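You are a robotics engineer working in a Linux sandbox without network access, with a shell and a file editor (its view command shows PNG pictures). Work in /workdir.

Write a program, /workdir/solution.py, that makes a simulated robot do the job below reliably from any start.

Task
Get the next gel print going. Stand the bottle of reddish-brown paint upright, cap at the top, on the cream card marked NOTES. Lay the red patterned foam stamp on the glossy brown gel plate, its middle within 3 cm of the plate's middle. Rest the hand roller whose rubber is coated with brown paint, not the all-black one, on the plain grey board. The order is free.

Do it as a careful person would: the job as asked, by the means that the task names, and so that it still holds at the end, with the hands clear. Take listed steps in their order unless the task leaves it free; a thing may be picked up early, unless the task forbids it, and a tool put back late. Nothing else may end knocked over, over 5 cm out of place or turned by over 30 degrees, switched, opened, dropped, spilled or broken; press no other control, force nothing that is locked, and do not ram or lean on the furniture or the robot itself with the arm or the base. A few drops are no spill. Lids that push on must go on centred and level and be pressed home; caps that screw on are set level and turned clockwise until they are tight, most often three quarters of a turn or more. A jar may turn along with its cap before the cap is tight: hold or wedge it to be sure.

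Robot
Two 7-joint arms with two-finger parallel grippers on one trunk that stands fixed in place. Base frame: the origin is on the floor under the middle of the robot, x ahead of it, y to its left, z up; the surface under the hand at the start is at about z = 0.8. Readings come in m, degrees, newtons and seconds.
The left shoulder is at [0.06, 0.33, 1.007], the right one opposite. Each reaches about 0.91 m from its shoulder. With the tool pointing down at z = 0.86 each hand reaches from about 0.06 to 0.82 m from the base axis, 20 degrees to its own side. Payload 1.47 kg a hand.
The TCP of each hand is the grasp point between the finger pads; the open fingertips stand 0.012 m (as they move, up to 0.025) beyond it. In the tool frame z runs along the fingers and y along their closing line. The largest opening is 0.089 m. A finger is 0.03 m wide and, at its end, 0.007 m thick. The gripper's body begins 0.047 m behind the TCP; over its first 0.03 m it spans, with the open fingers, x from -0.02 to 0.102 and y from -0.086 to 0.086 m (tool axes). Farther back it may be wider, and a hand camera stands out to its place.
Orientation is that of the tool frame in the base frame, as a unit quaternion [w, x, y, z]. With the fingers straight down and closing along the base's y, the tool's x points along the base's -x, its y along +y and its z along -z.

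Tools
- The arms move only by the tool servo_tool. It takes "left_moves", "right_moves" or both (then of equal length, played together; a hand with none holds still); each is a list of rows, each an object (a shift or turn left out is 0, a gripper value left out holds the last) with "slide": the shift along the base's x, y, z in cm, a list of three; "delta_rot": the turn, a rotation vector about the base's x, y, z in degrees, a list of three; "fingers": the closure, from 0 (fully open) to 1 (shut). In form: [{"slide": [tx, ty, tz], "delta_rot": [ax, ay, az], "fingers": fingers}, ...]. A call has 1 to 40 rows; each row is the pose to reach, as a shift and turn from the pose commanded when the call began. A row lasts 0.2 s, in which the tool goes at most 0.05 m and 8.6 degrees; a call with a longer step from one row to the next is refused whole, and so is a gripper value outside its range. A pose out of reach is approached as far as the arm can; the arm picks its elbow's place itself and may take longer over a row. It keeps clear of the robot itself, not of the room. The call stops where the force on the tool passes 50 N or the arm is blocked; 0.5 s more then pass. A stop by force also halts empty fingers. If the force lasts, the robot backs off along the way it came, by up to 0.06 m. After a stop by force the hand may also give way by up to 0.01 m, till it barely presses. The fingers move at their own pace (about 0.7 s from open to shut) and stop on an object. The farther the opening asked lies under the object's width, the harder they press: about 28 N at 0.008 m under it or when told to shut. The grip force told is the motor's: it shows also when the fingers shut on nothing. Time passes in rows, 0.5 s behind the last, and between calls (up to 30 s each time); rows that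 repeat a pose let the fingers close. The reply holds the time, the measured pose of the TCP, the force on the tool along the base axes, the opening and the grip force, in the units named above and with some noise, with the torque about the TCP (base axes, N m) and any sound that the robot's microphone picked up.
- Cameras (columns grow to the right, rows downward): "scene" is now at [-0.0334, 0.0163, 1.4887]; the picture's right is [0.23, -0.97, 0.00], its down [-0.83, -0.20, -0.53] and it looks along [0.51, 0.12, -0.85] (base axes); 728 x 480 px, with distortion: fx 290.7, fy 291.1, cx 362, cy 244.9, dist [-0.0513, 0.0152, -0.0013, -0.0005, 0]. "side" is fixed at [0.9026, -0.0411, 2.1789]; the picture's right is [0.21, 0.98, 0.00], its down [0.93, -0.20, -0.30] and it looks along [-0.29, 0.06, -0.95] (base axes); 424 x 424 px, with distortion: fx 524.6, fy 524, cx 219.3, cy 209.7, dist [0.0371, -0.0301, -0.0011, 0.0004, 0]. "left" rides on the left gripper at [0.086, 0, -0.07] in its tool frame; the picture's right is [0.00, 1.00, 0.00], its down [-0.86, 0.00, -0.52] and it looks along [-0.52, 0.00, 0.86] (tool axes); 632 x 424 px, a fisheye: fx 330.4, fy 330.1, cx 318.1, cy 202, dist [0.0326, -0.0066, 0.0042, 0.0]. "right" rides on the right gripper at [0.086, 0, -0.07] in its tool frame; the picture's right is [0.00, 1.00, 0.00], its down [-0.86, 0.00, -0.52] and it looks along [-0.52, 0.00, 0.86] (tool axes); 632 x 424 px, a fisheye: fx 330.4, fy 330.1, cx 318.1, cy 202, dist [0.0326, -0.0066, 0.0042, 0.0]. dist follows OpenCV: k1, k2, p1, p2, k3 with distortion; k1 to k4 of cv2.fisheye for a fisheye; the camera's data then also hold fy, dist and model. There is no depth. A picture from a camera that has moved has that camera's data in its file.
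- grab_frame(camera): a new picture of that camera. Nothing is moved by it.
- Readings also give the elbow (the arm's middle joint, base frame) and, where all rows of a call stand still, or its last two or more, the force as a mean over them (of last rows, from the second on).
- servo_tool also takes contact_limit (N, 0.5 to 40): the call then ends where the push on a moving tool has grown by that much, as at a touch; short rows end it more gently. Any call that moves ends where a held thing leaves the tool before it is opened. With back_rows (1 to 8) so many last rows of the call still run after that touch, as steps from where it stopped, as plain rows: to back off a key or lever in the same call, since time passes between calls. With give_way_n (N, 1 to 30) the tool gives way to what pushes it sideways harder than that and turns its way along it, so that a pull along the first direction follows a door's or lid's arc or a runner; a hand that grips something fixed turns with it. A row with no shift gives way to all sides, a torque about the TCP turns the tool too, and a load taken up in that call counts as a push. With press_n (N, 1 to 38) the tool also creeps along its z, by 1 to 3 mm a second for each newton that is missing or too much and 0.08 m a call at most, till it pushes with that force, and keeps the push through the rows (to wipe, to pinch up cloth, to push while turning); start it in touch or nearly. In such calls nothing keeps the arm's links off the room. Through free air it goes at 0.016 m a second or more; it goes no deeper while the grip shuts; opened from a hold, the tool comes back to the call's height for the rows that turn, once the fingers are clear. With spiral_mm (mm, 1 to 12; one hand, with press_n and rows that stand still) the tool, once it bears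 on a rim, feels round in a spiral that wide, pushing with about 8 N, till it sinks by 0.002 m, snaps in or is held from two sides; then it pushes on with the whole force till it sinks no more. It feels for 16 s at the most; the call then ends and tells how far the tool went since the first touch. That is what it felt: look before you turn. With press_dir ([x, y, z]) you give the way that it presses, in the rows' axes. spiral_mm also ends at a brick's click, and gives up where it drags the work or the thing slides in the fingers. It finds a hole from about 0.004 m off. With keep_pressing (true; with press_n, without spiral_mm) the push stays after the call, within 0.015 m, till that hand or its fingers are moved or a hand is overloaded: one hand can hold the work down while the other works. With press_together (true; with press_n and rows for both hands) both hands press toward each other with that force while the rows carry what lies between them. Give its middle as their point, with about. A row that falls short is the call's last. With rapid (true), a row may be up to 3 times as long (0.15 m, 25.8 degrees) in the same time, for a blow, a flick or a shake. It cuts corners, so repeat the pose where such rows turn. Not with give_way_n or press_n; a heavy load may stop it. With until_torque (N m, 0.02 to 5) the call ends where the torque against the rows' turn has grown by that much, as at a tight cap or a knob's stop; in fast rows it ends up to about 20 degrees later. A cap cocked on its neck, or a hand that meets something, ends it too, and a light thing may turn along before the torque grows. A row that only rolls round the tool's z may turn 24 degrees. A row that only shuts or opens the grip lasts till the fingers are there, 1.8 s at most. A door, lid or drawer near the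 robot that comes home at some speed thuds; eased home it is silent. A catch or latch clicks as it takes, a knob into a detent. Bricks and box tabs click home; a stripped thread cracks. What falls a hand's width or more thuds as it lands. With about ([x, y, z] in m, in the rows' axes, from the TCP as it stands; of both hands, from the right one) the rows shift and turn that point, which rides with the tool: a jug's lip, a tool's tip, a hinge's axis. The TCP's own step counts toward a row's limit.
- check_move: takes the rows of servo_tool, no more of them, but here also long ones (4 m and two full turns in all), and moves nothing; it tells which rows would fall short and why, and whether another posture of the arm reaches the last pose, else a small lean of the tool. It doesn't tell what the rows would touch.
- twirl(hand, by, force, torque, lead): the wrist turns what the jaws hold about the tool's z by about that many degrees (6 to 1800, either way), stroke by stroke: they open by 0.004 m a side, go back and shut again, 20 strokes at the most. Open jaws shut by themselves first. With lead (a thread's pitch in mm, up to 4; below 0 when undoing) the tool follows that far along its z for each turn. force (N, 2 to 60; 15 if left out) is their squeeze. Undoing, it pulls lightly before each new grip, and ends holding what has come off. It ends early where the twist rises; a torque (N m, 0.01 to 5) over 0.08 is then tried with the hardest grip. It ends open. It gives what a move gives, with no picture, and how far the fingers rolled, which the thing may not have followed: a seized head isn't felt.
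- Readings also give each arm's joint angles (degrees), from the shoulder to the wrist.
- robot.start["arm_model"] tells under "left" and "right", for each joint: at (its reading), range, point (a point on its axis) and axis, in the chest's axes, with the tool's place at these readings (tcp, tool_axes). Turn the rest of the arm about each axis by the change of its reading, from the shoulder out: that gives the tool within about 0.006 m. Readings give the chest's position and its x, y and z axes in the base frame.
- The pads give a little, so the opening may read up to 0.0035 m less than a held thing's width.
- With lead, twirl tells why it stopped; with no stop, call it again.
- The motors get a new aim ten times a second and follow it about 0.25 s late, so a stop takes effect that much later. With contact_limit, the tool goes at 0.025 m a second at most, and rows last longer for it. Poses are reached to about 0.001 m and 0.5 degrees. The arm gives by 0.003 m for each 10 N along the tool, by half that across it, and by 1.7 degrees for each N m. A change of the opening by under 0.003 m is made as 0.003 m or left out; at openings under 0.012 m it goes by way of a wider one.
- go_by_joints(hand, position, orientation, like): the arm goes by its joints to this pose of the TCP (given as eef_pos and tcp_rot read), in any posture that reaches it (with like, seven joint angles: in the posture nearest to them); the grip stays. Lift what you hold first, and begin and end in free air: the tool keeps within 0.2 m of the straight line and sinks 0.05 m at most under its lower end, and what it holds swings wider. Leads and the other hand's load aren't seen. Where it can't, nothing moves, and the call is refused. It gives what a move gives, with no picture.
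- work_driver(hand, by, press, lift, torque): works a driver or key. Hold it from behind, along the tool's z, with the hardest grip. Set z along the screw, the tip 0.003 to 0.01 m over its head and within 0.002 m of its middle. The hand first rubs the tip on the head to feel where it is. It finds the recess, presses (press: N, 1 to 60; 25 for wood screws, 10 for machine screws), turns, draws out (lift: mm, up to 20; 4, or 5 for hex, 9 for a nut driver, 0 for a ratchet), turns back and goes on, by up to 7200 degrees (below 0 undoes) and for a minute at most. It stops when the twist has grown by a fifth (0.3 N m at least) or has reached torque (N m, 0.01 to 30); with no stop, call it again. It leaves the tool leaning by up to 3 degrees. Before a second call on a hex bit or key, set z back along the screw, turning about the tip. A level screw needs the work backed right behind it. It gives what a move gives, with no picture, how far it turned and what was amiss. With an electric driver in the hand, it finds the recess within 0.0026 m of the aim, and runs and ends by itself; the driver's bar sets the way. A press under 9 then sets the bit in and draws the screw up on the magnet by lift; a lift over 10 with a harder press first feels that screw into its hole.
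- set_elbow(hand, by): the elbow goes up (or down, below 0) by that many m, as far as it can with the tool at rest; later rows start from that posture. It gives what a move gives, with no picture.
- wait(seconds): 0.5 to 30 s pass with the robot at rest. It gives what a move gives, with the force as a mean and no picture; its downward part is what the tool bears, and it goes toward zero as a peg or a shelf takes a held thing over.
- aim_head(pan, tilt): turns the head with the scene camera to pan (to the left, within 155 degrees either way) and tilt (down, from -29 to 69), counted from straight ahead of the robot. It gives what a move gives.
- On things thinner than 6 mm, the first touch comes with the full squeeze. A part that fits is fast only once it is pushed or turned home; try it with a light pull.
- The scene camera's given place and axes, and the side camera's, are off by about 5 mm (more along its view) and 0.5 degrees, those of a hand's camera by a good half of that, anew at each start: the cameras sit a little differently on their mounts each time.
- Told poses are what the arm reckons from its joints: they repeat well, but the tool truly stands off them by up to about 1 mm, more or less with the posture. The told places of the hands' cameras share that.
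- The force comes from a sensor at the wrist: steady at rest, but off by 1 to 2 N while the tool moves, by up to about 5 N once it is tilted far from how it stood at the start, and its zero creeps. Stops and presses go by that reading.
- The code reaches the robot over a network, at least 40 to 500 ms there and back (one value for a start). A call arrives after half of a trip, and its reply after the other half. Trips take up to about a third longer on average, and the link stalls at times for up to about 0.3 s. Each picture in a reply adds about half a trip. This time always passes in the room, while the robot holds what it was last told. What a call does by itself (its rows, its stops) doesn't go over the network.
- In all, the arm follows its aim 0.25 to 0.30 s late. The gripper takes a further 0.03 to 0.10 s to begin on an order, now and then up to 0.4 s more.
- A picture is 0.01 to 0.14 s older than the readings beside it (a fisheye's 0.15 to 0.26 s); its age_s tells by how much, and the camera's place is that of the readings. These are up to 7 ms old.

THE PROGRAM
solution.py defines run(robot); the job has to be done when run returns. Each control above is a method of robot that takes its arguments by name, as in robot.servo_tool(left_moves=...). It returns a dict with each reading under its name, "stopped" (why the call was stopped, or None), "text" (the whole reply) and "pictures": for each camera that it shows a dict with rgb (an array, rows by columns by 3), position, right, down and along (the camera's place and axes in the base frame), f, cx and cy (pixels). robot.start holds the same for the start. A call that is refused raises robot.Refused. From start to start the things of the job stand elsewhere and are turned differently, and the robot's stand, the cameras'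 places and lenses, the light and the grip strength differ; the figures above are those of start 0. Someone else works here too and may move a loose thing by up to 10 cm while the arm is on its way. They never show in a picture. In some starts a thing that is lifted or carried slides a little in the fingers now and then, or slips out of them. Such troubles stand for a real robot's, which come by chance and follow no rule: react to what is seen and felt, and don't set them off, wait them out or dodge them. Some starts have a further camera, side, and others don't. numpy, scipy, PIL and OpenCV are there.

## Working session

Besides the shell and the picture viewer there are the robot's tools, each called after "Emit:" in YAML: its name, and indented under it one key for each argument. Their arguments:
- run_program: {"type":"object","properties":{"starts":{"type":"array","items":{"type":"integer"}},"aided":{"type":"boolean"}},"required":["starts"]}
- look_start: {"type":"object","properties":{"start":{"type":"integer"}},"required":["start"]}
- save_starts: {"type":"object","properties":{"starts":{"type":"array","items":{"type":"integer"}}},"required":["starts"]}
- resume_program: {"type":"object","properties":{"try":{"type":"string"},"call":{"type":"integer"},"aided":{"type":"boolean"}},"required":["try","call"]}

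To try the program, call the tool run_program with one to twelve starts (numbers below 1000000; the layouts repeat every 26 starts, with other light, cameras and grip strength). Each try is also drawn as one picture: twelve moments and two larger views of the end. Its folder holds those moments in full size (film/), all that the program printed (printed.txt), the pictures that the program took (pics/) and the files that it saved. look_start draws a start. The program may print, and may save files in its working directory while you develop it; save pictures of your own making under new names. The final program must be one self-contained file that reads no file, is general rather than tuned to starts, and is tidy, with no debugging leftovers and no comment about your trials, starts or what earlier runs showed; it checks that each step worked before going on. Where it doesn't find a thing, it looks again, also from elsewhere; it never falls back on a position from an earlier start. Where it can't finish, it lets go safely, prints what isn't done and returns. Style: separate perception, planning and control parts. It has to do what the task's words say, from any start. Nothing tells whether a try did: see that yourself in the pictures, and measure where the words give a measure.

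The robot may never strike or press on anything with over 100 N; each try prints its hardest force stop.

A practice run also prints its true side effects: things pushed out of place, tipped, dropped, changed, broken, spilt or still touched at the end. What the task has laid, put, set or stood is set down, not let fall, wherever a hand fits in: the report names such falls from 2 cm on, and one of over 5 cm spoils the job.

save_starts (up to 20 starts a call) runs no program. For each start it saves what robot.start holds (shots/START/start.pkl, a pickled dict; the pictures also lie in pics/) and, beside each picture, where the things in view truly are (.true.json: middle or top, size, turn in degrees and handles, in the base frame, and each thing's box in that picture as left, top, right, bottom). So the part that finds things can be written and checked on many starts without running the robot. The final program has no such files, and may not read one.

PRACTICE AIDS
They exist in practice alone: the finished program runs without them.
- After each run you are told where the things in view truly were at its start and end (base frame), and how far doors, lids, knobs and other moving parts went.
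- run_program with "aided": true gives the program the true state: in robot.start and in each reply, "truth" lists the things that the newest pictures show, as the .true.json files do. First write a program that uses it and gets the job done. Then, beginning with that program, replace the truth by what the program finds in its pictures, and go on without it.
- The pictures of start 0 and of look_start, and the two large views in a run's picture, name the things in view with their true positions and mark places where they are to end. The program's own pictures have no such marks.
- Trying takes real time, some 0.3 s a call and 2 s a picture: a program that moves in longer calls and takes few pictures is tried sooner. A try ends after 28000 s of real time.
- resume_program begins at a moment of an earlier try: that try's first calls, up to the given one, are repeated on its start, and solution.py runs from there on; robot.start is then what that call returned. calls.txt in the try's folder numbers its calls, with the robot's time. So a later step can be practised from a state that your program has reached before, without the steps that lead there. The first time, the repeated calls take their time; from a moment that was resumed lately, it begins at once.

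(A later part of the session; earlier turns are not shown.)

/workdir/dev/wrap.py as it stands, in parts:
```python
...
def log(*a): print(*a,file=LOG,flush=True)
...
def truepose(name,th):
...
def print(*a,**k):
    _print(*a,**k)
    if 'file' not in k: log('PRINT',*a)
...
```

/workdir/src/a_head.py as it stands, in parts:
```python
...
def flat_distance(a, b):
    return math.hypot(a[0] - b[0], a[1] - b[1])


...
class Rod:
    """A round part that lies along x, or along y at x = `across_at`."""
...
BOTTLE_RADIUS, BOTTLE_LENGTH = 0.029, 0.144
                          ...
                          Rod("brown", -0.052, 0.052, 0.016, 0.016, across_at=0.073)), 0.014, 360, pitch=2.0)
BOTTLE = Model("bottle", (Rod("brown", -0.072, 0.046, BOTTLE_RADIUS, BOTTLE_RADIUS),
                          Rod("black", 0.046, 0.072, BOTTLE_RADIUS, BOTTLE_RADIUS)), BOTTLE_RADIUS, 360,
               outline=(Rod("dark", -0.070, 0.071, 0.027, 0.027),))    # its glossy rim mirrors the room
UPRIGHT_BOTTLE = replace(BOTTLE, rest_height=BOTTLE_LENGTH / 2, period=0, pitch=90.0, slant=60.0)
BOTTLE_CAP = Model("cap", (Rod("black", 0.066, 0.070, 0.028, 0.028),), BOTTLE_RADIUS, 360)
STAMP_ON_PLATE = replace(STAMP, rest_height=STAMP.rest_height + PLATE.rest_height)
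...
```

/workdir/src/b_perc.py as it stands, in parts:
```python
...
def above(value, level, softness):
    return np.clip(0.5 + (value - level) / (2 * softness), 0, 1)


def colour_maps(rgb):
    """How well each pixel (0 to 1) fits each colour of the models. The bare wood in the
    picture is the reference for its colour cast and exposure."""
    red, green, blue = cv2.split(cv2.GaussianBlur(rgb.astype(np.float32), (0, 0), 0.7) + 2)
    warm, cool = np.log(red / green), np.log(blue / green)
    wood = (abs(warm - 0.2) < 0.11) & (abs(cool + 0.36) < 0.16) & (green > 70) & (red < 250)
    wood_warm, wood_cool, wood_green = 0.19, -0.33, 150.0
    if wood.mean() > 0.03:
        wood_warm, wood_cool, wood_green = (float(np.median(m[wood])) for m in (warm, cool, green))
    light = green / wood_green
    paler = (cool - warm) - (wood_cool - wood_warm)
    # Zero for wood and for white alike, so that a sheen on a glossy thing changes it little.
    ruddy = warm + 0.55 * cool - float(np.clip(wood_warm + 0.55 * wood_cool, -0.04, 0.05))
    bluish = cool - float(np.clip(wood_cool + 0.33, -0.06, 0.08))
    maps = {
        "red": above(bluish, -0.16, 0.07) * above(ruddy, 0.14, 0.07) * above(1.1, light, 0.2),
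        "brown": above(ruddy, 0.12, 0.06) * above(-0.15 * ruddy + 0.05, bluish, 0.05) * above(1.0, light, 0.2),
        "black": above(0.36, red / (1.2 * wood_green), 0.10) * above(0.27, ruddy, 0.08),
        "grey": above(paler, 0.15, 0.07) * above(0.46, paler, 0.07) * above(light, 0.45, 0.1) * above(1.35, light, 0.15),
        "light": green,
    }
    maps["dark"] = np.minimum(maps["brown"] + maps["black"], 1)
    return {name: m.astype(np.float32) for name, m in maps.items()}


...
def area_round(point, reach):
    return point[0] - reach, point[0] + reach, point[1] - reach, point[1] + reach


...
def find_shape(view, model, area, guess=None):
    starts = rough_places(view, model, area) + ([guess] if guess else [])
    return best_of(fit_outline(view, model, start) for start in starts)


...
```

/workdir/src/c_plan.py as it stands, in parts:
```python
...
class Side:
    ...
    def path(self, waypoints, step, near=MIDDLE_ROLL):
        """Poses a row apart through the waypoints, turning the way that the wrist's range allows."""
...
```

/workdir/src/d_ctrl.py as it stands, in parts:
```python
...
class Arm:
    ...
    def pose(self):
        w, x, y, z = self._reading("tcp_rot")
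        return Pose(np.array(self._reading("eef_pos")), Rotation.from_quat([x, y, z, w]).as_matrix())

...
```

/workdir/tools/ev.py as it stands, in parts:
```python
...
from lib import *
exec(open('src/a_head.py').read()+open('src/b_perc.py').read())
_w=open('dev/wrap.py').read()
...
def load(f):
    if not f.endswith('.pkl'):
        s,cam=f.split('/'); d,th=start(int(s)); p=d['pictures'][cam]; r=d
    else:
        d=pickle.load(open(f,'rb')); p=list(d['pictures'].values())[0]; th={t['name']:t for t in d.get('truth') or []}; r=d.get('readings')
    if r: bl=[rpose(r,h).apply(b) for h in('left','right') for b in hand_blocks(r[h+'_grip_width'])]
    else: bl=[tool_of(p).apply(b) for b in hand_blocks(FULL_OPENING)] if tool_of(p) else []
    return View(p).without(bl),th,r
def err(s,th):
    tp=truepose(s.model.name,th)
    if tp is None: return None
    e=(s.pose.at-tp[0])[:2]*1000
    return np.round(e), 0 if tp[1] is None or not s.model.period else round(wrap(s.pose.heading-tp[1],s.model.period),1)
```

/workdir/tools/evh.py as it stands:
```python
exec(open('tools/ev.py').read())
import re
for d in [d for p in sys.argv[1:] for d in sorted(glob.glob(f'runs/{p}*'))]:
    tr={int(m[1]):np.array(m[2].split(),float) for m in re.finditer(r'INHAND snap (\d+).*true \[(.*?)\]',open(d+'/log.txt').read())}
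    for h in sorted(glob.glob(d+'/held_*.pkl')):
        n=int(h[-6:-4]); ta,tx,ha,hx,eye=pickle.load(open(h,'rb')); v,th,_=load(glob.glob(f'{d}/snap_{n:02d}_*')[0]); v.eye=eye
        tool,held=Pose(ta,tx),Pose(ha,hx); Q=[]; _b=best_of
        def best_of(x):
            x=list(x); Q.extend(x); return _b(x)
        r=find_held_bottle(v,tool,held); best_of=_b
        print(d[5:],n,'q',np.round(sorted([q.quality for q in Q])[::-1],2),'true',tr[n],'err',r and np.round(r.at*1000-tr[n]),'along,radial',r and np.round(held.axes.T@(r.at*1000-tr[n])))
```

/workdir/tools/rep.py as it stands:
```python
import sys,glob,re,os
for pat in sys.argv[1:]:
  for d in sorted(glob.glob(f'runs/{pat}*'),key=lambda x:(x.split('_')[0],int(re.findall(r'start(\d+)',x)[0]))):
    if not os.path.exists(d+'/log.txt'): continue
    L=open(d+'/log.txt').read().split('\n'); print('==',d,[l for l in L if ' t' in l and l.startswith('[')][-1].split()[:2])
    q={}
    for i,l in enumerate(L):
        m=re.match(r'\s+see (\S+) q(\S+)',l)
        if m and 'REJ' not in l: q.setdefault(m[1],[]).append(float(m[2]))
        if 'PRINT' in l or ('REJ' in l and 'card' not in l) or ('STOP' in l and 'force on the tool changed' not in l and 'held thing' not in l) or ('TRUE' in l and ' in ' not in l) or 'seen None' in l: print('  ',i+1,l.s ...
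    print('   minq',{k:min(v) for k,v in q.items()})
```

Emit:
run_program:
  starts: [8,9,10,11,13,14,15,18]
  aided: true

```text
start 8: the program ran to its end; ended at 305 s after 126 calls; force stops 0; side effects: none; picture: runs/015_start8/film.png
truly, at the start (base frame, m): burnt sienna paint bottle middle [0.552, -0.06, 0.829], turned -90.0 degrees; chipboard journal card middle [0.777, 0.14, 0.801], turned -5.0 degrees; damask foam stamp middle [0.34, 0.345, 0.804], turned 126.0 degrees; gel plate face top [0.48, 0.15, 0.809], turned -90.0 degrees; sienna brayer middle [0.32, -0.05, 0.813], turned -90.0 degrees; greyboard cover middle [0.395, -0.343, 0.801], turned -105.0 degrees; burnt sienna paint bottle lid middle [0.48, -0.06, 0.829], turned to 0.0 degrees (shut 0.0, open 150.0); gel printing plate middle [0.48, 0.15, 0.804], turned -90.0 degrees; sienna brayer roller middle [0.4, -0.05, 0.816], turned to -2.6 degrees (shut 0.0, open 360.0); bottom tea-dyed page middle [0.71, -0.285, 0.8], its own corners [[0.567, -0.182, 0.8], [0.574, -0.398, 0.801], [0.853, -0.388, 0.8], [0.846, -0.172, 0.8]], 100% lying open; middle tea-dyed page middle [0.713, -0.289, 0.801], its own corners [[0.574, -0.18, 0.8], [0.573, -0.396, 0.801], [0.851, -0.398, 0.8], [0.853, -0.182, 0.801]], 100% lying open; top tea-dyed page middle [0.716, -0.293, 0.801], its own corners [[0.582, -0.178, 0.801], [0.571, -0.394, 0.801], [0.85, -0.408, 0.801], [0.861, -0.193, 0.801]], 100% lying open; spare black brayer middle [0.668, -0.49, 0.813], turned -87.0 degrees
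truly, at the end (base frame, m): burnt sienna paint bottle middle [0.777, 0.141, 0.87], turned 45.0 degrees; chipboard journal card middle [0.777, 0.14, 0.801], turned -5.0 degrees; damask foam stamp middle [0.48, 0.149, 0.813], turned 180.0 degrees; gel plate face top [0.48, 0.15, 0.809], turned -90.0 degrees; sienna brayer middle [0.388, -0.341, 0.816], turned -105.0 degrees; greyboard cover middle [0.395, -0.343, 0.801], turned -105.0 degrees; sienna brayer roller middle [0.466, -0.361, 0.818], turned to -1.4 degrees (shut 0.0, open 360.0)
truly, parts that move: burnt sienna paint bottle lid turns from 0 (shut) to 150 (open) degrees: 0 at the start, 0 to 0 on the way, -0 at the end; sienna brayer roller turns from 0 (shut) to 360 (open) degrees: -2.6 at the start, -2.6 to 0.3 on the way, -1.4 at the end; spare black brayer roller turns from 0 (shut) to 360 (open) degrees: 0 at the start, 0 to 0 on the way, 0 at the end; lime green paint bottle lid turns from 0 (shut) to 150 (open) degrees: 0 at the start, 0 to 0 on the way, 0 at the end; pewter grey paint tube lid turns from 0 (shut) to 150 (open) degrees: -0 at the start, -0 to -0 on the way, -0 at the end
Done: stamp, roller and bottle are in their places.

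start 9: the program ran to its end; ended at 316 s after 127 calls; force stops 0; side effects: none; picture: runs/015_start9/film.png
truly, at the start (base frame, m): burnt sienna paint bottle middle [0.602, -0.16, 0.829], turned -90.0 degrees; chipboard journal card middle [0.777, -0.1, 0.801], turned -87.0 degrees; damask foam stamp middle [0.501, 0.371, 0.804], turned -75.0 degrees; gel plate face top [0.53, 0.05, 0.809], turned -90.0 degrees; sienna brayer middle [0.375, -0.127, 0.813], turned -91.0 degrees; greyboard cover middle [0.465, -0.356, 0.801], turned 18.0 degrees; gel printing plate middle [0.53, 0.05, 0.804], turned -90.0 degrees; burnt sienna paint bottle lid middle [0.53, -0.16, 0.829], turned to 0.0 degrees (shut 0.0, open 150.0); sienna brayer roller middle [0.455, -0.129, 0.816], turned to -2.6 degrees (shut 0.0, open 360.0); bottom tea-dyed page middle [0.76, -0.385, 0.8], its own corners [[0.617, -0.282, 0.8], [0.624, -0.498, 0.801], [0.903, -0.488, 0.8], [0.896, -0.272, 0.8]], 100% lying open; middle tea-dyed page middle [0.763, -0.389, 0.801], its own corners [[0.624, -0.28, 0.8], [0.622, -0.496, 0.801], [0.901, -0.498, 0.8], [0.903, -0.282, 0.801]], 100% lying open; top tea-dyed page middle [0.766, -0.393, 0.801], its own corners [[0.632, -0.278, 0.801], [0.621, -0.494, 0.801], [0.9, -0.508, 0.801], [0.911, -0.293, 0.801]], 100% lying open; spare black brayer middle [0.718, -0.59, 0.813], turned -87.0 degrees; spare black brayer roller middle [0.798, -0.586, 0.816], turned to 0.0 degrees (shut 0.0, open 360.0)
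truly, at the end (base frame, m): burnt sienna paint bottle middle [0.779, -0.101, 0.87], turned 75.0 degrees; chipboard journal card middle [0.777, -0.1, 0.801], turned -87.0 degrees; damask foam stamp middle [0.529, 0.049, 0.813], turned -180.0 degrees; gel plate face top [0.53, 0.05, 0.809], turned -90.0 degrees; sienna brayer middle [0.463, -0.35, 0.816], turned -162.0 degrees; greyboard cover middle [0.465, -0.356, 0.801], turned 18.0 degrees; sienna brayer roller middle [0.487, -0.426, 0.818], turned to -3.6 degrees (shut 0.0, open 360.0)
truly, parts that move: burnt sienna paint bottle lid turns from 0 (shut) to 150 (open) degrees: 0 at the start, 0 to 0 on the way, -0 at the end; sienna brayer roller turns from 0 (shut) to 360 (open) degrees: -2.6 at the start, -3.6 to -2.1 on the way, -3.6 at the end; spare black brayer roller turns from 0 (shut) to 360 (open) degrees: 0 at the start, 0 to 0 on the way, 0 at the end
Done: stamp, roller and bottle are in their places.

start 10: the program ran to its end; ended at 371 s after 163 calls; force stops 0; side effects: none; picture: runs/015_start10/film.png
truly, at the start (base frame, m): burnt sienna paint bottle middle [0.552, -0.11, 0.829], turned -90.0 degrees; chipboard journal card middle [0.809, 0.056, 0.801], turned 12.0 degrees; damask foam stamp middle [0.403, 0.519, 0.804], turned 127.0 degrees; gel plate face top [0.48, 0.1, 0.809], turned -90.0 degrees; sienna brayer middle [0.342, -0.107, 0.813], turned -80.0 degrees; greyboard cover middle [0.45, -0.32, 0.801], turned 80.0 degrees; burnt sienna paint bottle lid middle [0.48, -0.11, 0.829], turned to 0.0 degrees (shut 0.0, open 150.0); sienna brayer roller middle [0.42, -0.093, 0.816], turned to -2.5 degrees (shut 0.0, open 360.0); gel printing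 plate middle [0.48, 0.1, 0.804], turned -90.0 degrees; bottom tea-dyed page middle [0.71, -0.335, 0.8], its own corners [[0.567, -0.232, 0.8], [0.574, -0.448, 0.801], [0.853, -0.438, 0.8], [0.846, -0.222, 0.8]], 100% lying open; middle tea-dyed page middle [0.713, -0.339, 0.801], its own corners [[0.574, -0.23, 0.8], [0.572, -0.446, 0.801], [0.851, -0.448, 0.8], [0.853, -0.232, 0.801]], 100% lying open; top tea-dyed page middle [0.716, -0.343, 0.801], its own corners [[0.582, -0.228, 0.801], [0.571, -0.444, 0.801], [0.85, -0.458, 0.801], [0.861, -0.243, 0.801]], 100% lying open
truly, at the end (base frame, m): burnt sienna paint bottle middle [0.809, 0.056, 0.87], turned 45.0 degrees; chipboard journal card middle [0.809, 0.056, 0.801], turned 12.0 degrees; damask foam stamp middle [0.48, 0.1, 0.813], turned 0.0 degrees; gel plate face top [0.48, 0.1, 0.809], turned -90.0 degrees; sienna brayer middle [0.444, -0.319, 0.816], turned -100.0 degrees; greyboard cover middle [0.45, -0.32, 0.801], turned 80.0 degrees
truly, parts that move: burnt sienna paint bottle lid turns from 0 (shut) to 150 (open) degrees: 0 at the start, 0 to 0 on the way, -0 at the end; sienna brayer roller turns from 0 (shut) to 360 (open) degrees: -2.5 at the start, -11 to -2.5 on the way, -11 at the end; spare black brayer roller turns from 0 (shut) to 360 (open) degrees: 0 at the start, 0 to 0 on the way, 0 at the end; pewter grey paint tube lid turns from 0 (shut) to 150 (open) degrees: -0 at the start, -0 to -0 on the way, -0 at the end; turquoise paint tube lid turns from 0 (shut) to 150 (open) degrees: -0 at the start, -0 to -0 on the way, -0 at the end; lime green paint bottle lid turns from 0 (shut) to 150 (open) degrees: 0 at the start, 0 to 0 on the way, 0 at the end
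Setback with the stamp: the left arm was stopped in row 21 (left hand): the held thing left the tool; the commanded pose is now the measured one.
Setback with the bottle: the left arm was stopped in row 13 (left hand): the held thing left the tool; the commanded pose is now the measured one.
Done: stamp, roller and bottle are in their places.

start 11: the program ran to its end; ended at 334 s after 143 calls; force stops 0; side effects: none; picture: runs/015_start11/film.png
truly, at the start (base frame, m): burnt sienna paint bottle middle [0.552, -0.06, 0.829], turned -90.0 degrees; chipboard journal card middle [0.7, 0.074, 0.801], turned 78.0 degrees; damask foam stamp middle [0.365, 0.552, 0.804], turned 93.0 degrees; gel plate face top [0.48, 0.15, 0.809], turned -90.0 degrees; sienna brayer middle [0.366, -0.099, 0.813], turned 53.0 degrees; greyboard cover middle [0.407, -0.343, 0.801], turned -88.0 degrees; burnt sienna paint bottle lid middle [0.48, -0.06, 0.829], turned to 0.0 degrees (shut 0.0, open 150.0); sienna brayer roller middle [0.302, -0.051, 0.816], turned to -2.5 degrees (shut 0.0, open 360.0); gel printing plate middle [0.48, 0.15, 0.804], turned -90.0 degrees; bottom tea-dyed page middle [0.71, -0.285, 0.8], its own corners [[0.567, -0.182, 0.8], [0.574, -0.398, 0.801], [0.853, -0.388, 0.8], [0.846, -0.172, 0.8]], 100% lying open; middle tea-dyed page middle [0.713, -0.289, 0.801], its own corners [[0.574, -0.18, 0.8], [0.573, -0.396, 0.801], [0.851, -0.398, 0.8], [0.853, -0.182, 0.801]], 100% lying open; top tea-dyed page middle [0.716, -0.293, 0.801], its own corners [[0.582, -0.178, 0.801], [0.571, -0.394, 0.801], [0.85, -0.408, 0.801], [0.861, -0.193, 0.801]], 100% lying open
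truly, at the end (base frame, m): burnt sienna paint bottle middle [0.7, 0.074, 0.87], turned 15.0 degrees; chipboard journal card middle [0.7, 0.074, 0.801], turned 78.0 degrees; damask foam stamp middle [0.481, 0.151, 0.813], turned 0.0 degrees; gel plate face top [0.48, 0.15, 0.809], turned -90.0 degrees; sienna brayer middle [0.416, -0.343, 0.816], turned 92.0 degrees; greyboard cover middle [0.407, -0.343, 0.801], turned -88.0 degrees; sienna brayer roller middle [0.336, -0.346, 0.818], turned to -2.8 degrees (shut 0.0, open 360.0)
truly, parts that move: burnt sienna paint bottle lid turns from 0 (shut) to 150 (open) degrees: 0 at the start, 0 to 0 on the way, -0 at the end; sienna brayer roller turns from 0 (shut) to 360 (open) degrees: -2.5 at the start, -2.8 to -2.5 on the way, -2.8 at the end; spare black brayer roller turns from 0 (shut) to 360 (open) degrees: 0 at the start, 0 to 0 on the way, 0 at the end; pewter grey paint tube lid turns from 0 (shut) to 150 (open) degrees: -0 at the start, -0 to -0 on the way, -0 at the end; lime green paint bottle lid turns from 0 (shut) to 150 (open) degrees: 0 at the start, 0 to 0 on the way, 0 at the end
Setback with the stamp: the left arm was stopped in row 37 (left hand): the held thing left the tool; the commanded pose is now the measured one.
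Done: stamp, roller and bottle are in their places.

start 13: the program ran to its end; ended at 311 s after 124 calls; force stops 0; side effects: none; picture: runs/015_start13/film.png
truly, at the start (base frame, m): burnt sienna paint bottle middle [0.552, -0.16, 0.829], turned -90.0 degrees; chipboard journal card middle [0.707, 0.115, 0.801], turned -179.0 degrees; damask foam stamp middle [0.35, 0.365, 0.804], turned 76.0 degrees; gel plate face top [0.48, 0.05, 0.809], turned -90.0 degrees; sienna brayer middle [0.32, -0.15, 0.813], turned -90.0 degrees; greyboard cover middle [0.353, -0.36, 0.801], turned 3.0 degrees; burnt sienna paint bottle lid middle [0.48, -0.16, 0.829], turned to 0.0 degrees (shut 0.0, open 150.0); sienna brayer roller middle [0.4, -0.15, 0.816], turned to -2.6 degrees (shut 0.0, open 360.0); gel printing plate middle [0.48, 0.05, 0.804], turned -90.0 degrees; bottom tea-dyed page middle [0.71, -0.385, 0.8], its own corners [[0.567, -0.282, 0.8], [0.574, -0.498, 0.801], [0.853, -0.488, 0.8], [0.846, -0.272, 0.8]], 100% lying open; middle tea-dyed page middle [0.713, -0.389, 0.801], its own corners [[0.574, -0.28, 0.8], [0.572, -0.496, 0.801], [0.851, -0.498, 0.8], [0.853, -0.282, 0.801]], 100% lying open; top tea-dyed page middle [0.716, -0.393, 0.801], its own corners [[0.582, -0.278, 0.801], [0.571, -0.494, 0.801], [0.85, -0.508, 0.801], [0.861, -0.293, 0.801]], 100% lying open; small teal and brown print middle [0.793, 0.251, 0.8], its own corners [[0.71, 0.282, 0.8], [0.784, 0.163, 0.8], [0.876, 0.22, 0.801], [0.802, 0.339, 0.8]], 100% lying open
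truly, at the end (base frame, m): burnt sienna paint bottle middle [0.708, 0.116, 0.87], turned 15.0 degrees; chipboard journal card middle [0.707, 0.115, 0.801], turned -179.0 degrees; damask foam stamp middle [0.48, 0.051, 0.813], turned 0.0 degrees; gel plate face top [0.48, 0.05, 0.809], turned -90.0 degrees; sienna brayer middle [0.353, -0.35, 0.816], turned -177.0 degrees; greyboard cover middle [0.353, -0.36, 0.801], turned 3.0 degrees; sienna brayer roller middle [0.357, -0.43, 0.818], turned to -4.2 degrees (shut 0.0, open 360.0)
truly, parts that move: burnt sienna paint bottle lid turns from 0 (shut) to 150 (open) degrees: 0 at the start, 0 to 0 on the way, -0 at the end; sienna brayer roller turns from 0 (shut) to 360 (open) degrees: -2.6 at the start, -4.2 to -2.5 on the way, -4.2 at the end; lime green paint bottle lid turns from 0 (shut) to 150 (open) degrees: 0 at the start, 0 to 0 on the way, 0 at the end; pewter grey paint tube lid turns from 0 (shut) to 150 (open) degrees: -0 at the start, -0 to -0 on the way, -0 at the end
Done: stamp, roller and bottle are in their places.

start 14: the program ran to its end; ended at 308 s after 128 calls; force stops 0; side effects: none; picture: runs/015_start14/film.png
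truly, at the start (base frame, m): burnt sienna paint bottle middle [0.552, -0.11, 0.829], turned -90.0 degrees; chipboard journal card middle [0.728, 0.104, 0.801], turned -119.0 degrees; damask foam stamp middle [0.354, 0.457, 0.804], turned 162.0 degrees; gel plate face top [0.48, 0.1, 0.809], turned -90.0 degrees; sienna brayer middle [0.403, -0.118, 0.813], turned 177.0 degrees; greyboard cover middle [0.336, -0.427, 0.801], turned 3.0 degrees; sienna brayer roller middle [0.399, -0.197, 0.816], turned to -2.5 degrees (shut 0.0, open 360.0); burnt sienna paint bottle lid middle [0.48, -0.11, 0.829], turned to 0.0 degrees (shut 0.0, open 150.0); gel printing plate middle [0.48, 0.1, 0.804], turned -90.0 degrees
truly, at the end (base frame, m): burnt sienna paint bottle middle [0.729, 0.103, 0.87], turned 30.0 degrees; chipboard journal card middle [0.728, 0.104, 0.801], turned -119.0 degrees; damask foam stamp middle [0.479, 0.099, 0.813], turned 180.0 degrees; gel plate face top [0.48, 0.1, 0.809], turned -90.0 degrees; sienna brayer middle [0.335, -0.42, 0.816], turned -177.0 degrees; greyboard cover middle [0.336, -0.427, 0.801], turned 3.0 degrees; sienna brayer roller middle [0.339, -0.499, 0.818], turned to -3.4 degrees (shut 0.0, open 360.0)
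truly, parts that move: sienna brayer roller turns from 0 (shut) to 360 (open) degrees: -2.5 at the start, -3.4 to -2.5 on the way, -3.4 at the end; burnt sienna paint bottle lid turns from 0 (shut) to 150 (open) degrees: 0 at the start, 0 to 0 on the way, -0 at the end; spare black brayer roller turns from 0 (shut) to 360 (open) degrees: 0 at the start, 0 to 0 on the way, 0 at the end; lime green paint bottle lid turns from 0 (shut) to 150 (open) degrees: 0 at the start, 0 to 0 on the way, 0 at the end
Done: stamp, roller and bottle are in their places.

start 15: the program ran to its end; ended at 435 s after 157 calls; force stops 0; side effects: none; picture: runs/015_start15/film.png
truly, at the start (base frame, m): burnt sienna paint bottle middle [0.602, -0.11, 0.829], turned -90.0 degrees; chipboard journal card middle [0.736, -0.068, 0.801], turned -78.0 degrees; damask foam stamp middle [0.392, 0.509, 0.804], turned -71.0 degrees; gel plate face top [0.53, 0.1, 0.809], turned -90.0 degrees; sienna brayer middle [0.435, -0.068, 0.813], turned 87.0 degrees; greyboard cover middle [0.444, -0.332, 0.801], turned -65.0 degrees; burnt sienna paint bottle lid middle [0.53, -0.11, 0.829], turned to 0.0 degrees (shut 0.0, open 150.0); sienna brayer roller middle [0.355, -0.064, 0.816], turned to -2.5 degrees (shut 0.0, open 360.0); gel printing plate middle [0.53, 0.1, 0.804], turned -90.0 degrees; bottom tea-dyed page middle [0.76, -0.335, 0.8], its own corners [[0.617, -0.232, 0.8], [0.624, -0.448, 0.801], [0.903, -0.438, 0.8], [0.896, -0.222, 0.8]], 100% lying open; middle tea-dyed page middle [0.763, -0.339, 0.801], its own corners [[0.624, -0.23, 0.8], [0.622, -0.446, 0.801], [0.901, -0.448, 0.8], [0.903, -0.232, 0.801]], 100% lying open; top tea-dyed page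 middle [0.766, -0.343, 0.801], its own corners [[0.632, -0.228, 0.801], [0.621, -0.444, 0.801], [0.9, -0.458, 0.801], [0.911, -0.243, 0.801]], 100% lying open
truly, at the end (base frame, m): burnt sienna paint bottle middle [0.74, -0.068, 0.87], turned 20.0 degrees; chipboard journal card middle [0.736, -0.068, 0.801], turned -78.0 degrees; damask foam stamp middle [0.53, 0.101, 0.813], turned -179.0 degrees; gel plate face top [0.53, 0.1, 0.809], turned -90.0 degrees; sienna brayer middle [0.451, -0.33, 0.816], turned 115.0 degrees; greyboard cover middle [0.444, -0.332, 0.801], turned -65.0 degrees; sienna brayer roller middle [0.378, -0.363, 0.818], turned to -4.9 degrees (shut 0.0, open 360.0)
truly, parts that move: burnt sienna paint bottle lid turns from 0 (shut) to 150 (open) degrees: 0 at the start, 0 to 0 on the way, -0 at the end; sienna brayer roller turns from 0 (shut) to 360 (open) degrees: -2.5 at the start, -5.1 to -2.5 on the way, -4.9 at the end; spare black brayer roller turns from 0 (shut) to 360 (open) degrees: 0 at the start, 0 to 0 on the way, 0 at the end
Setback with the bottle: the left arm was stopped in row 21 (left hand): the held thing left the tool; the commanded pose is now the measured one.
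Done: stamp, roller and bottle are in their places.

start 18: the program ran to its end; ended at 308 s after 124 calls; force stops 0; side effects: none; picture: runs/015_start18/film.png
truly, at the start (base frame, m): burnt sienna paint bottle middle [0.502, -0.16, 0.829], turned -90.0 degrees; chipboard journal card middle [0.654, 0.02, 0.801], turned 174.0 degrees; damask foam stamp middle [0.323, 0.471, 0.804], turned -19.0 degrees; gel plate face top [0.43, 0.05, 0.809], turned -90.0 degrees; sienna brayer middle [0.27, -0.15, 0.814], turned -90.0 degrees; greyboard cover middle [0.294, -0.259, 0.801], turned 79.0 degrees; burnt sienna paint bottle lid middle [0.43, -0.16, 0.829], turned to 0.0 degrees (shut 0.0, open 150.0); sienna brayer roller middle [0.35, -0.15, 0.817], turned to -2.8 degrees (shut 0.0, open 360.0); gel printing plate middle [0.43, 0.05, 0.804], turned -90.0 degrees; bottom tea-dyed page middle [0.66, -0.385, 0.8], its own corners [[0.517, -0.282, 0.8], [0.524, -0.498, 0.801], [0.803, -0.488, 0.8], [0.796, -0.272, 0.8]], 100% lying open; middle tea-dyed page middle [0.663, -0.389, 0.801], its own corners [[0.524, -0.28, 0.8], [0.522, -0.496, 0.801], [0.801, -0.498, 0.8], [0.803, -0.282, 0.801]], 100% lying open; top tea-dyed page middle [0.666, -0.393, 0.801], its own corners [[0.532, -0.278, 0.801], [0.521, -0.494, 0.801], [0.8, -0.508, 0.801], [0.811, -0.293, 0.801]], 100% lying open; small teal and brown print middle [0.743, 0.251, 0.8], its own corners [[0.66, 0.282, 0.8], [0.734, 0.163, 0.8], [0.826, 0.22, 0.801], [0.752, 0.339, 0.8]], 100% lying open; pebble stencil middle [0.707, 0.362, 0.801], its own corners [[0.647, 0.569, 0.8], [0.501, 0.302, 0.802], [0.768, 0.155, 0.803], [0.914, 0.423, 0.8]], 100% lying open
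truly, at the end (base frame, m): burnt sienna paint bottle middle [0.655, 0.019, 0.87], turned 15.0 degrees; chipboard journal card middle [0.654, 0.02, 0.801], turned 174.0 degrees; damask foam stamp middle [0.431, 0.052, 0.813], turned 180.0 degrees; gel plate face top [0.43, 0.05, 0.809], turned -90.0 degrees; sienna brayer middle [0.303, -0.261, 0.816], turned 79.0 degrees; greyboard cover middle [0.294, -0.259, 0.801], turned 79.0 degrees
truly, parts that move: burnt sienna paint bottle lid turns from 0 (shut) to 150 (open) degrees: 0 at the start, 0 to 0 on the way, -0 at the end; sienna brayer roller turns from 0 (shut) to 360 (open) degrees: -2.8 at the start, -3 to -2.3 on the way, -2.3 at the end; lime green paint bottle lid turns from 0 (shut) to 150 (open) degrees: 0 at the start, 0 to 0 on the way, 0 at the end
Done: stamp, roller and bottle are in their places.
```

```bash
cd /workdir && python tools/rep.py 015 | cut -c1-190; n=$(grep -n "Setback with the bottle" runs/015_start15/log.txt | cut -d: -f1); sed -n "$((n-4)),$((n+62))p" runs/015_start15/log.txt | grep -v "^\[.*snap" | sed 's/ q \[.*\] ez/ ez/; s/ F \[[^]]*\]//' | cut -c1-170
```

```text
== runs/015_start8 ['[126]', 't305']
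   138 PRINT Done: stamp, roller and bottle are in their places.
   minq {'stamp': 0.99, 'plate': 0.87, 'roller': 0.8, 'board': 0.95, 'bottle': 0.82, 'card': 0.96, 'stamp^': 0.96, 'bottle^': 0.75}
== runs/015_start9 ['[127]', 't316']
   140 PRINT Done: stamp, roller and bottle are in their places.
   minq {'stamp': 0.99, 'plate': 0.91, 'roller': 0.86, 'board': 1.0, 'bottle': 0.83, 'card': 0.94, 'stamp^': 0.97, 'bottle^': 0.96}
== runs/015_start10 ['[163]', 't371']
   37 PRINT Setback with the stamp: the left arm was stopped in row 21 (left hand): the held thing left the tool; the commanded pose is now the measured one.
   125 PRINT Setback with the bottle: the left arm was stopped in row 13 (left hand): the held thing left the tool; the commanded pose is now the measured one.
   151 INHAND snap 27 thought [-14.   0.  13.] seen None true [-13.   0.  12.]
   180 PRINT Done: stamp, roller and bottle are in their places.
   minq {'stamp': 0.99, 'plate': 0.89, 'roller': 0.89, 'board': 0.99, 'bottle': 0.83, 'card': 0.95, 'stamp^': 0.97, 'bottle^': 0.8}
== runs/015_start11 ['[143]', 't334']
   36 TRUE ask foam stamp [0.365, 0.558, 0.805] -> [0.413, 0.353, 0.804] yaw 93.0 -> 0.0 tilt 0
   37 PRINT Setback with the stamp: the left arm was stopped in row 37 (left hand): the held thing left the tool; the commanded pose is now the measured one.
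   122 INHAND snap 22 thought [-12.   0.  11.] seen None true [-12.  -0.  11.]
   128 INHAND snap 23 thought [-12.   0.  11.] seen None true [-13.  -0.  11.]
   157 PRINT Done: stamp, roller and bottle are in their places.
   minq {'stamp': 0.99, 'plate': 0.89, 'roller': 0.9, 'board': 0.97, 'bottle': 0.81, 'card': 0.95, 'stamp^': 0.93, 'bottle^': 0.61}
== runs/015_start13 ['[124]', 't311']
   108 INHAND snap 20 thought [-13.   0.  11.] seen None true [-11.  -0.  11.]
   137 PRINT Done: stamp, roller and bottle are in their places.
   minq {'stamp': 0.99, 'plate': 0.9, 'roller': 0.86, 'board': 0.99, 'bottle': 0.93, 'card': 0.92, 'stamp^': 0.97, 'bottle^': 0.54}
== runs/015_start14 ['[128]', 't307']
   140 PRINT Done: stamp, roller and bottle are in their places.
   minq {'stamp': 0.98, 'plate': 0.89, 'roller': 0.83, 'board': 0.81, 'bottle': 0.95, 'card': 0.96, 'stamp^': 0.99, 'bottle^': 0.65}
== runs/015_start15 ['[157]', 't435']
   107 TRUE a paint bottle [0.602, -0.11, 0.829] -> [0.589, -0.205, 0.829] yaw -90.0 -> -60.0 tilt 90
   108 PRINT Setback with the bottle: the left arm was stopped in row 21 (left hand): the held thing left the tool; the commanded pose is now the measured one.
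   171 PRINT Done: stamp, roller and bottle are in their places.
   minq {'stamp': 0.98, 'plate': 0.89, 'roller': 0.92, 'board': 0.99, 'bottle': 0.77, 'stamp^': 0.95, 'card': 0.93, 'bottle^': 0.36}
== runs/015_start18 ['[124]', 't308']
   138 PRINT Done: stamp, roller and bottle are in their places.
   minq {'stamp': 0.9, 'plate': 0.91, 'roller': 0.85, 'board': 0.96, 'bottle': 0.95, 'card': 0.96, 'stamp^': 0.98, 'bottle^': 0.78}
   INHAND snap 21 thought [-13.   0.  10.] seen [-12.   0.   9.] true [-12.  -0.  10.]
[99] t260 L n40   [0.5395, -0.1528, 0.8884] ez 1.217 w 0.0 20.4 STOP 21 (left hand): the held thing left the tool; the comma
      TRUE a paint bottle [0.602, -0.11, 0.829] -> [0.589, -0.205, 0.829] yaw -90.0 -> -60.0 tilt 90 
PRINT Setback with the bottle: the left arm was stopped in row 21 (left hand): the held thing left the tool; the commanded pose is now the measured one.
[100] t261 L n1  f0.61 [0.5395, -0.1528, 0.8884] ez 1.217 w 0.0348 0.1 
[101] t264 L n7   [0.5016, -0.1262, 0.9536] ez 1.2631 w 0.0348 0.2 
[102] t265 L n1  f0.00 [0.5019, -0.1263, 0.9536] ez 1.2631 w 0.0883 0.0 
[103] t272 L n25   [0.2196, 0.62, 1.0771] ez 1.2882 w 0.0883 0.2 
[104] t278 L n24   [0.5594, -0.1106, 1.0002] ez 1.2288 w 0.0883 0.0 
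   see bottle q0.88 [ 0.584 -0.204] -150 err [ 1. -0.] -0.4 
[107] t286 L n24   [0.2196, 0.62, 1.0767] ez 1.289 w 0.0883 0.1 
[108] t291 R n22   [0.7186, -0.1, 0.9997] ez 1.216 w 0.0887 0.1 
   see card q0.97 [ 0.737 -0.068] -78 err [ 1. -0.] 0.1 
[111] t300 R n22   [0.2198, -0.6199, 1.0773] ez 1.2861 w 0.0887 0.1 
[112] t306 R n26   [0.49, -0.2816, 1.0085] ez 1.1251 w 0.0887 0.0 
[113] t308 R n5   [0.5249, -0.2397, 0.9612] ez 1.0958 w 0.0887 0.2 
   see bottle q0.77 [ 0.582 -0.205] -150 err [-1. -1.] -0.1 
[116] t311 R n1  f0.00 [0.5248, -0.2397, 0.9614] ez 1.0958 w 0.0887 0.1 
[117] t313 R n5   [0.5421, -0.2275, 0.906] ez 1.077 w 0.0887 0.0 
[118] t318 R n17 feel  [0.5694, -0.2131, 0.8334] ez 1.05 w 0.0887 0.0 
[119] t320 R n1  f1.00 [0.5693, -0.2131, 0.8334] ez 1.05 w 0.0576 27.4 
   INHAND snap 25 thought [-13.   0.  10.] seen [-14.   0.  14.] true [-13.   1.  10.]
[122] t331 R n40   [0.6117, -0.2553, 0.9285] ez 0.9699 w 0.0576 28.2 
      TRUE a paint bottle [0.587, -0.202, 0.829] -> [0.618, -0.254, 0.903] yaw -60.0 -> 16.0 tilt 11  in right: [-21.  -0.  16.] lean 24.1
[123] t335 R n16   [0.7311, -0.0654, 0.9244] ez 0.9601 w 0.0576 28.0 
      TRUE a paint bottle [0.618, -0.254, 0.903] -> [0.737, -0.068, 0.894] yaw 16.0 -> 20.0 tilt 1  in right: [-25.  -1.  18.] lean 23.8
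   INHAND snap 26 thought [-14.   0.  14.] seen [-22.   0.  14.] true [-21.  -0.  15.]
[126] t339 R n5   [0.7333, -0.0646, 0.9318] ez 0.9651 w 0.0576 27.9 
      TRUE a paint bottle [0.736, -0.068, 0.894] -> [0.739, -0.068, 0.901] yaw 20.0 -> 20.0 tilt 1  in right: [-26.   0.  18.] lean 24.2
   INHAND snap 27 thought [-22.   0.  14.] seen [-22.  -0.  15.] true [-22.  -0.  16.]
[129] t346 R n27 feel  [0.7332, -0.0645, 0.9048] ez 0.953 w 0.0576 28.2 STOP 17 (right hand): the force on the tool changed by as mu
      TRUE a paint bottle [0.739, -0.068, 0.901] -> [0.739, -0.068, 0.87] yaw 20.0 -> 20.0 tilt 1  in right: [-29.   0.  20.] lean 24.3
[130] t347 R n1  f0.00 [0.7332, -0.0645, 0.9048] ez 0.953 w 0.0887 0.1 
[131] t350 R n8   [0.6535, -0.0193, 0.9442] ez 0.9629 w 0.0887 0.2 
[132] t351 R n1  f0.00 [0.6537, -0.0191, 0.9441] ez 0.9629 w 0.0887 0.0 
[133] t357 R n23   [0.2194, -0.6203, 1.0768] ez 1.2889 w 0.0887 0.1 
[134] t363 R n27   [0.6663, -0.1948, 1.0] ez 1.2591 w 0.0887 0.1 
   see bottle^ q0.36 [ 0.742 -0.064] 5 err [2. 4.] 0.0 
[137] t372 R n27   [0.2195, -0.6199, 1.078] ez 1.2901 w 0.0887 0.0 
[138] t377 R n22   [0.7027, -0.0553, 0.9991] ez 1.1569 w 0.0887 0.0 
   see card q0.59 [ 0.934 -0.012] 169 err [198.  56.] -112.6 REJECTED
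[141] t386 R n22   [0.2195, -0.6201, 1.0767] ez 1.2902 w 0.0887 0.1 
[142] t391 R n23   [0.4937, 0.1017, 1.0001] ez 1.0841 w 0.0887 0.0 
   see stamp^ q0.97 [0.531 0.101] 91 err [1. 0.] -0.1 
[145] t399 R n23   [0.2194, -0.6207, 1.0767] ez 1.2902 w 0.0887 0.0 
[146] t405 R n23   [0.4933, 0.1006, 1.0005] ez 1.085 w 0.0887 0.1 
   see plate q0.89 [0.532 0.1  ] 0 err [2. 0.] 0.0 
[149] t413 R n23   [0.22, -0.62, 1.0769] ez 1.29 w 0.0887 0.1 
[150] t417 R n17   [0.4163, -0.3081, 0.9997] ez 1.0981 w 0.0887 0.1 
   see roller q0.92 [ 0.445 -0.333] -156 err [ 0. -0.] -0.5 
[153] t424 R n17   [0.2196, -0.6208, 1.0773] ez 1.29 w 0.0887 0.1 
[154] t428 R n17   [0.4174, -0.308, 0.9995] ez 1.1022 w 0.0887 0.1 
   see board q1.00 [ 0.446 -0.333] 25 err [ 2. -1.] 0.0 
[157] t435 R n17   [0.2192, -0.6199, 1.0777] ez 1.2893 w 0.0887 0.0 
```

```bash
cd /workdir && grep -B1 "bottle^ q0.[3-6]" runs/015*/log.txt | cut -c1-110; python tools/evh.py 015 | cut -c1-130
```

```text
runs/015_start11/log.txt-[125] snap 24 left
runs/015_start11/log.txt:   see bottle^ q0.61 [0.703 0.077] 0 err [3. 3.] 0.0 
--
runs/015_start13/log.txt-[106] snap 21 left
runs/015_start13/log.txt:   see bottle^ q0.54 [0.711 0.12 ] 4 err [3. 4.] 0.0 
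--
runs/015_start14/log.txt-[110] snap 21 left
runs/015_start14/log.txt:   see bottle^ q0.65 [0.731 0.106] 6 err [2. 3.] 0.0 
--
runs/015_start15/log.txt-[136] snap 28 right
runs/015_start15/log.txt:   see bottle^ q0.36 [ 0.742 -0.064] 5 err [2. 4.] 0.0 
015_start10 22 q [0.7  0.69 0.69 0.69 0.69 0.4 ] true [-13.   1.  12.] err [-2. -1. -2.] along,radial [-1.  1.  3.]
015_start10 26 q [0.98 0.98 0.97 0.97 0.97 0.97] true [-14.  -0.  11.] err [ 0.  0. -2.] along,radial [1. 0. 1.]
015_start10 27 q [0.66 0.66 0.66 0.66 0.66 0.66] true [-13.   0.  12.] err [-1.  0. -3.] along,radial [1. 0. 3.]
015_start11 22 q [0. 0. 0. 0. 0. 0.] true [-12.  -0.  11.] err None along,radial None
015_start11 23 q [0. 0. 0. 0. 0. 0.] true [-13.  -0.  11.] err None along,radial None
015_start13 19 q [0.9 0.9 0.9 0.9 0.9 0.9] true [-12.  -0.  11.] err [-1.  0. -0.] along,radial [-1.  0.  1.]
015_start13 20 q [0.87 0.87 0.87 0.87 0.87 0.87] true [-11.  -0.  11.] err [-2.  0. -0.] along,radial [-2.  0.  1.]
015_start14 19 q [0.87 0.87 0.87 0.87 0.87 0.87] true [-12.   0.  11.] err [ 0. -0. -0.] along,radial [ 0. -0. -0.]
015_start14 20 q [0.66 0.66 0.66 0.66 0.66 0.66] true [-13.   1.  11.] err [ 1. -1.  0.] along,radial [ 1.  1. -1.]
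015_start15 21 q [0.8  0.8  0.77 0.77 0.77 0.77] true [-12.  -0.  10.] err [-0.  0. -1.] along,radial [ 0. -0.  1.]
015_start15 25 q [1. 1. 1. 1. 1. 1.] true [-13.   1.  10.] err [-1. -1.  4.] along,radial [-2.  1. -3.]
015_start15 26 q [0.91 0.91 0.91 0.91 0.91 0.91] true [-21.  -0.  15.] err [-1. -0. -1.] along,radial [-1. -0.  1.]
015_start15 27 q [0.91 0.91 0.91 0.91 0.91 0.91] true [-22.  -0.  16.] err [ 0. -0. -1.] along,radial [1. 0. 1.]
015_start18 17 q [0.75 0.74 0.74 0.74 0.74 0.74] true [-12.   1.  11.] err [ 0. -1. -1.] along,radial [1. 1. 0.]
015_start18 18 q [0.66 0.66 0.66 0.66 0.66 0.66] true [-12.  -0.  10.] err [ 0. -0.  0.] along,radial [ 0. -0. -1.]
015_start8 19 q [0.82 0.8  0.8  0.8  0.8  0.8 ] true [-13.   0.  11.] err [0. 0. 0.] along,radial [ 0.  0. -0.]
015_start8 20 q [0.66 0.66 0.66 0.66 0.66 0.66] true [-14.   0.  12.] err [ 1.  0. -1.] along,radial [ 1. -0.  0.]
015_start9 19 q [0.9 0.9 0.9 0.9 0.9 0.9] true [-15.  -0.  13.] err [ 3.  0. -1.] along,radial [ 3.  0. -1.]
015_start9 20 q [0.92 0.92 0.92 0.92 0.92 0.92] true [-13.  -1.  13.] err [ 0.  1. -0.] along,radial [ 1. -1.  0.]
```

```bash
cd /workdir && sed -i 's/Rod("black", 0.066, 0.070, 0.028, 0.028)/Rod("black", 0.068, 0.072, 0.028, 0.0)/' src/a_head.py && python tools/evh.py 014 015 | awk '{print $1,$2,$4,$(NF-2),$(NF-1),$NF}' | paste - - - | cut -c1-150; python tools/vis.py 015_start15,28:UPRIGHT_BOTTLE 015_start13,21:UPRIGHT_BOTTLE 015_start11,24:UPRIGHT_BOTTLE 010_start3,22:UPRIGHT_BOTTLE
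```

```text
014_start1 19 [0.95 [-1. -1. -2.]	014_start1 20 [1. [-1. 0. -1.]	014_start3 22 [0.77 [-0. -1. -1.]
014_start3 23 [0.58 [3. 0. 1.]	014_start3 27 [0.8 2. -1. -0.]	014_start3 28 [0.44 1. -1. 0.]
014_start4 20 [0.98 [-7. 1. -4.]	014_start4 21 [0.91 [-5. 0. -4.]	014_start5 19 [0.85 1. -0. -1.]
014_start5 20 [0.85 0. -1. -2.]	015_start10 22 [0.76 [2. 1. 3.]	015_start10 26 [0.98 3. -0. 1.]
015_start10 27 [0.95 [3. 0. 3.]	015_start11 22 [0.75 3. -0. 1.]	015_start11 23 [0.85 4. -0. 1.]
015_start13 19 [0.9 1. -0. 1.]	015_start13 20 [0.87 0. -0. 1.]	015_start14 19 [0.87 2. -0. -0.]
015_start14 20 [0.92 3. 1. -1.]	015_start15 21 [0.8 [2. 0. 1.]	015_start15 25 [1. [-0. 1. -2.]
015_start15 26 [0.94 [2. 0. 1.]	015_start15 27 [0.94 [3. 0. 1.]	015_start18 17 [0.82 [3. 1. 0.]
015_start18 18 [0.87 2. -0. -1.]	015_start8 19 [0.8 2. -0. -0.]	015_start8 20 [0.8 3. -0. 0.]
015_start9 19 [0.9 5. 0. -1.]	015_start9 20 [0.92 3. -1. 0.]	
015_start15,28:UPRIGHT_BOTTLE 0.37 [ 0.7432 -0.0661  0.872 ] 4.9 (array([3., 2.]), 0)
015_start13,21:UPRIGHT_BOTTLE 0.54 [0.7085 0.1146 0.872 ] -24.0 (array([ 0., -1.]), 0)
015_start11,24:UPRIGHT_BOTTLE 0.56 [0.7014 0.0742 0.872 ] -0.1 (array([1., 0.]), 0)
010_start3,22:UPRIGHT_BOTTLE 0.45 [0.7626 0.112  0.872 ] 3.2 (array([ 1., -0.]), 0)
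```

View /workdir/view/t.png

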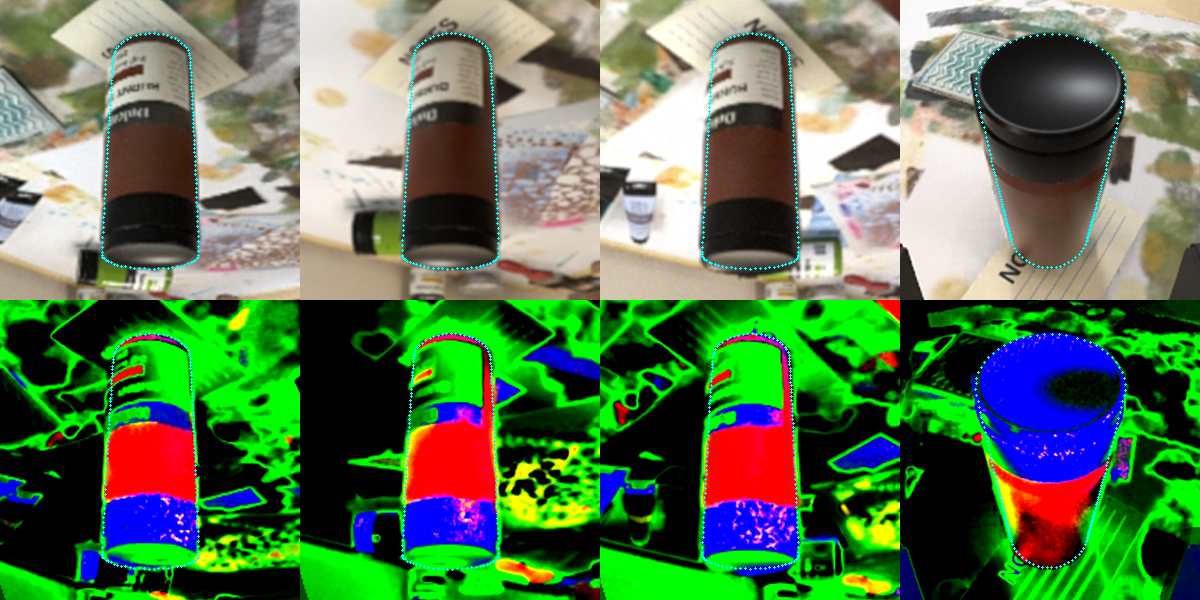

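```bash
cd /workdir && cat > tools/evb2.py <<'EOF'
exec(open('tools/ev.py').read())
import re,os
from multiprocessing import Pool
if len(sys.argv)>1 and os.path.exists(sys.argv[1]): exec(open(sys.argv[1]).read())
files=[f'{s}/scene' for s in range(0,26,2)]
for d in sorted(glob.glob('runs/01[045]*')+glob.glob('runs/01[6-9]*')+glob.glob('runs/02*')):
    if not os.path.exists(d+'/log.txt'): continue
    for l in open(d+'/log.txt'):
        m=re.match(r'\[\d+\] snap (\d+) (\w+)',l)
        if m: f=f'{d}/snap_{int(m[1]):02d}_{m[2]}.pkl'
        if re.match(r'\s+see bottle',l): files.append(f)
def one(f):
    v,th,_=load(f); tp=truepose('bottle',th)
    if tp is None or np.linalg.norm(v.eye-tp[0])<0.2: return
    up=tp[0][2]>0.85; good,bad=(UPRIGHT_BOTTLE,BOTTLE) if up else (BOTTLE,UPRIGHT_BOTTLE)
    a=area_round(tp[0],0.25); g,b=find_shape(v,good,a),find_shape(v,bad,a)
    far=[find_shape(v,m,ar) for m in (good,bad) for ar in ((0.2,1.05,tp[0][1]+0.14,0.8),(0.2,1.05,-0.8,tp[0][1]-0.14))]
    fq=max([x.quality for x in far if x and flat_distance(x.pose.at,tp[0])>0.15]+[0])
    e=err(g,th) if g else ([99,99],99)
    return ('scene' if 'scene' in f else 'hand',bool(up)),f,(g.quality if g else 0,b.quality if b else 0,fq,np.linalg.norm(e[0]),abs(e[1]))
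with Pool(2) as p: R=[r for r in p.map(one,files) if r]
for k in sorted({r[0] for r in R}):
    rs=[r for r in R if r[0]==k]; a=np.array([r[2] for r in rs]); print(k,len(a),f'q min {a[:,0].min():.2f} med {np.median(a[:,0]):.2f} | other max {a[:,1].max():.2f} margin {(a[:,0]-a[:,1]).min():.2f} | far max {a[:,2].max():.2f} | err med {np.median(a[:,3]):.0f} max {a[:,3].max():.0f} | ang med {np.median(a[:,4]):.1f} max {a[:,4].max():.1f}')
    for r in rs:
        if r[2][0]<0.5 or r[2][2]>0.3 or r[2][0]-r[2][1]<0.15: print('     ',r[1],np.round(r[2],2))
EOF
export OMP_NUM_THREADS=1; python tools/evb2.py
python - <<'EOF'
def sub(f,a,b,n=1):
    s=open(f).read(); assert s.count(a)>=1,(f,a); open(f,'w').write(s.replace(a,b) if n==0 else s.replace(a,b,n))
sub('src/a_head.py','''(Rod("brown", -0.072, 0.046, BOTTLE_RADIUS, BOTTLE_RADIUS),
''','''(Rod("labelled", -0.072, 0.0, BOTTLE_RADIUS, BOTTLE_RADIUS),
                          Rod("brown", 0.0, 0.046, BOTTLE_RADIUS, BOTTLE_RADIUS),
''')
sub('src/b_perc.py','''    maps["dark"] = np.minimum(maps["brown"] + maps["black"], 1)
''','''    maps["dark"] = np.minimum(maps["brown"] + maps["black"], 1)
    maps["labelled"] = np.minimum(maps["dark"] + 0.6 * above(paler, 0.15, 0.07), 1)
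''')
sub('src/a_head.py','Rod("black", 0.068, 0.072, 0.028, 0.0)','Rod("black", 0.069, 0.072, 0.0275, 0.0)')
EOF
python tools/evb2.py
```

```text
('hand', False) 52 q min 0.73 med 0.95 | other max 0.11 margin 0.72 | far max 0.23 | err med 3 max 9 | ang med 0.5 max 1.3
('hand', True) 26 q min 0.37 med 0.76 | other max 0.45 margin 0.09 | far max 0.31 | err med 3 max 8 | ang med 0.0 max 0.0
      runs/010_start7/snap_23_left.pkl [0.56 0.43 0.08 4.47 0.  ]
      runs/015_start10/snap_28_left.pkl [0.8  0.43 0.31 8.06 0.  ]
      runs/015_start11/snap_24_left.pkl [0.56 0.45 0.19 1.   0.  ]
      runs/015_start13/snap_21_left.pkl [0.53 0.41 0.11 1.   0.  ]
      runs/015_start15/snap_28_right.pkl [0.37 0.28 0.15 3.61 0.  ]
('scene', False) 31 q min 0.87 med 1.00 | other max 0.23 margin 0.76 | far max 0.23 | err med 8 max 18 | ang med 0.0 max 2.3
('hand', False) 52 q min 0.73 med 0.95 | other max 0.17 margin 0.72 | far max 0.19 | err med 3 max 9 | ang med 0.5 max 1.3
('hand', True) 26 q min 0.59 med 0.76 | other max 0.45 margin 0.33 | far max 0.17 | err med 3 max 8 | ang med 0.0 max 0.0
('scene', False) 31 q min 0.87 med 1.00 | other max 0.14 margin 0.77 | far max 0.15 | err med 8 max 18 | ang med 0.0 max 2.3
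```

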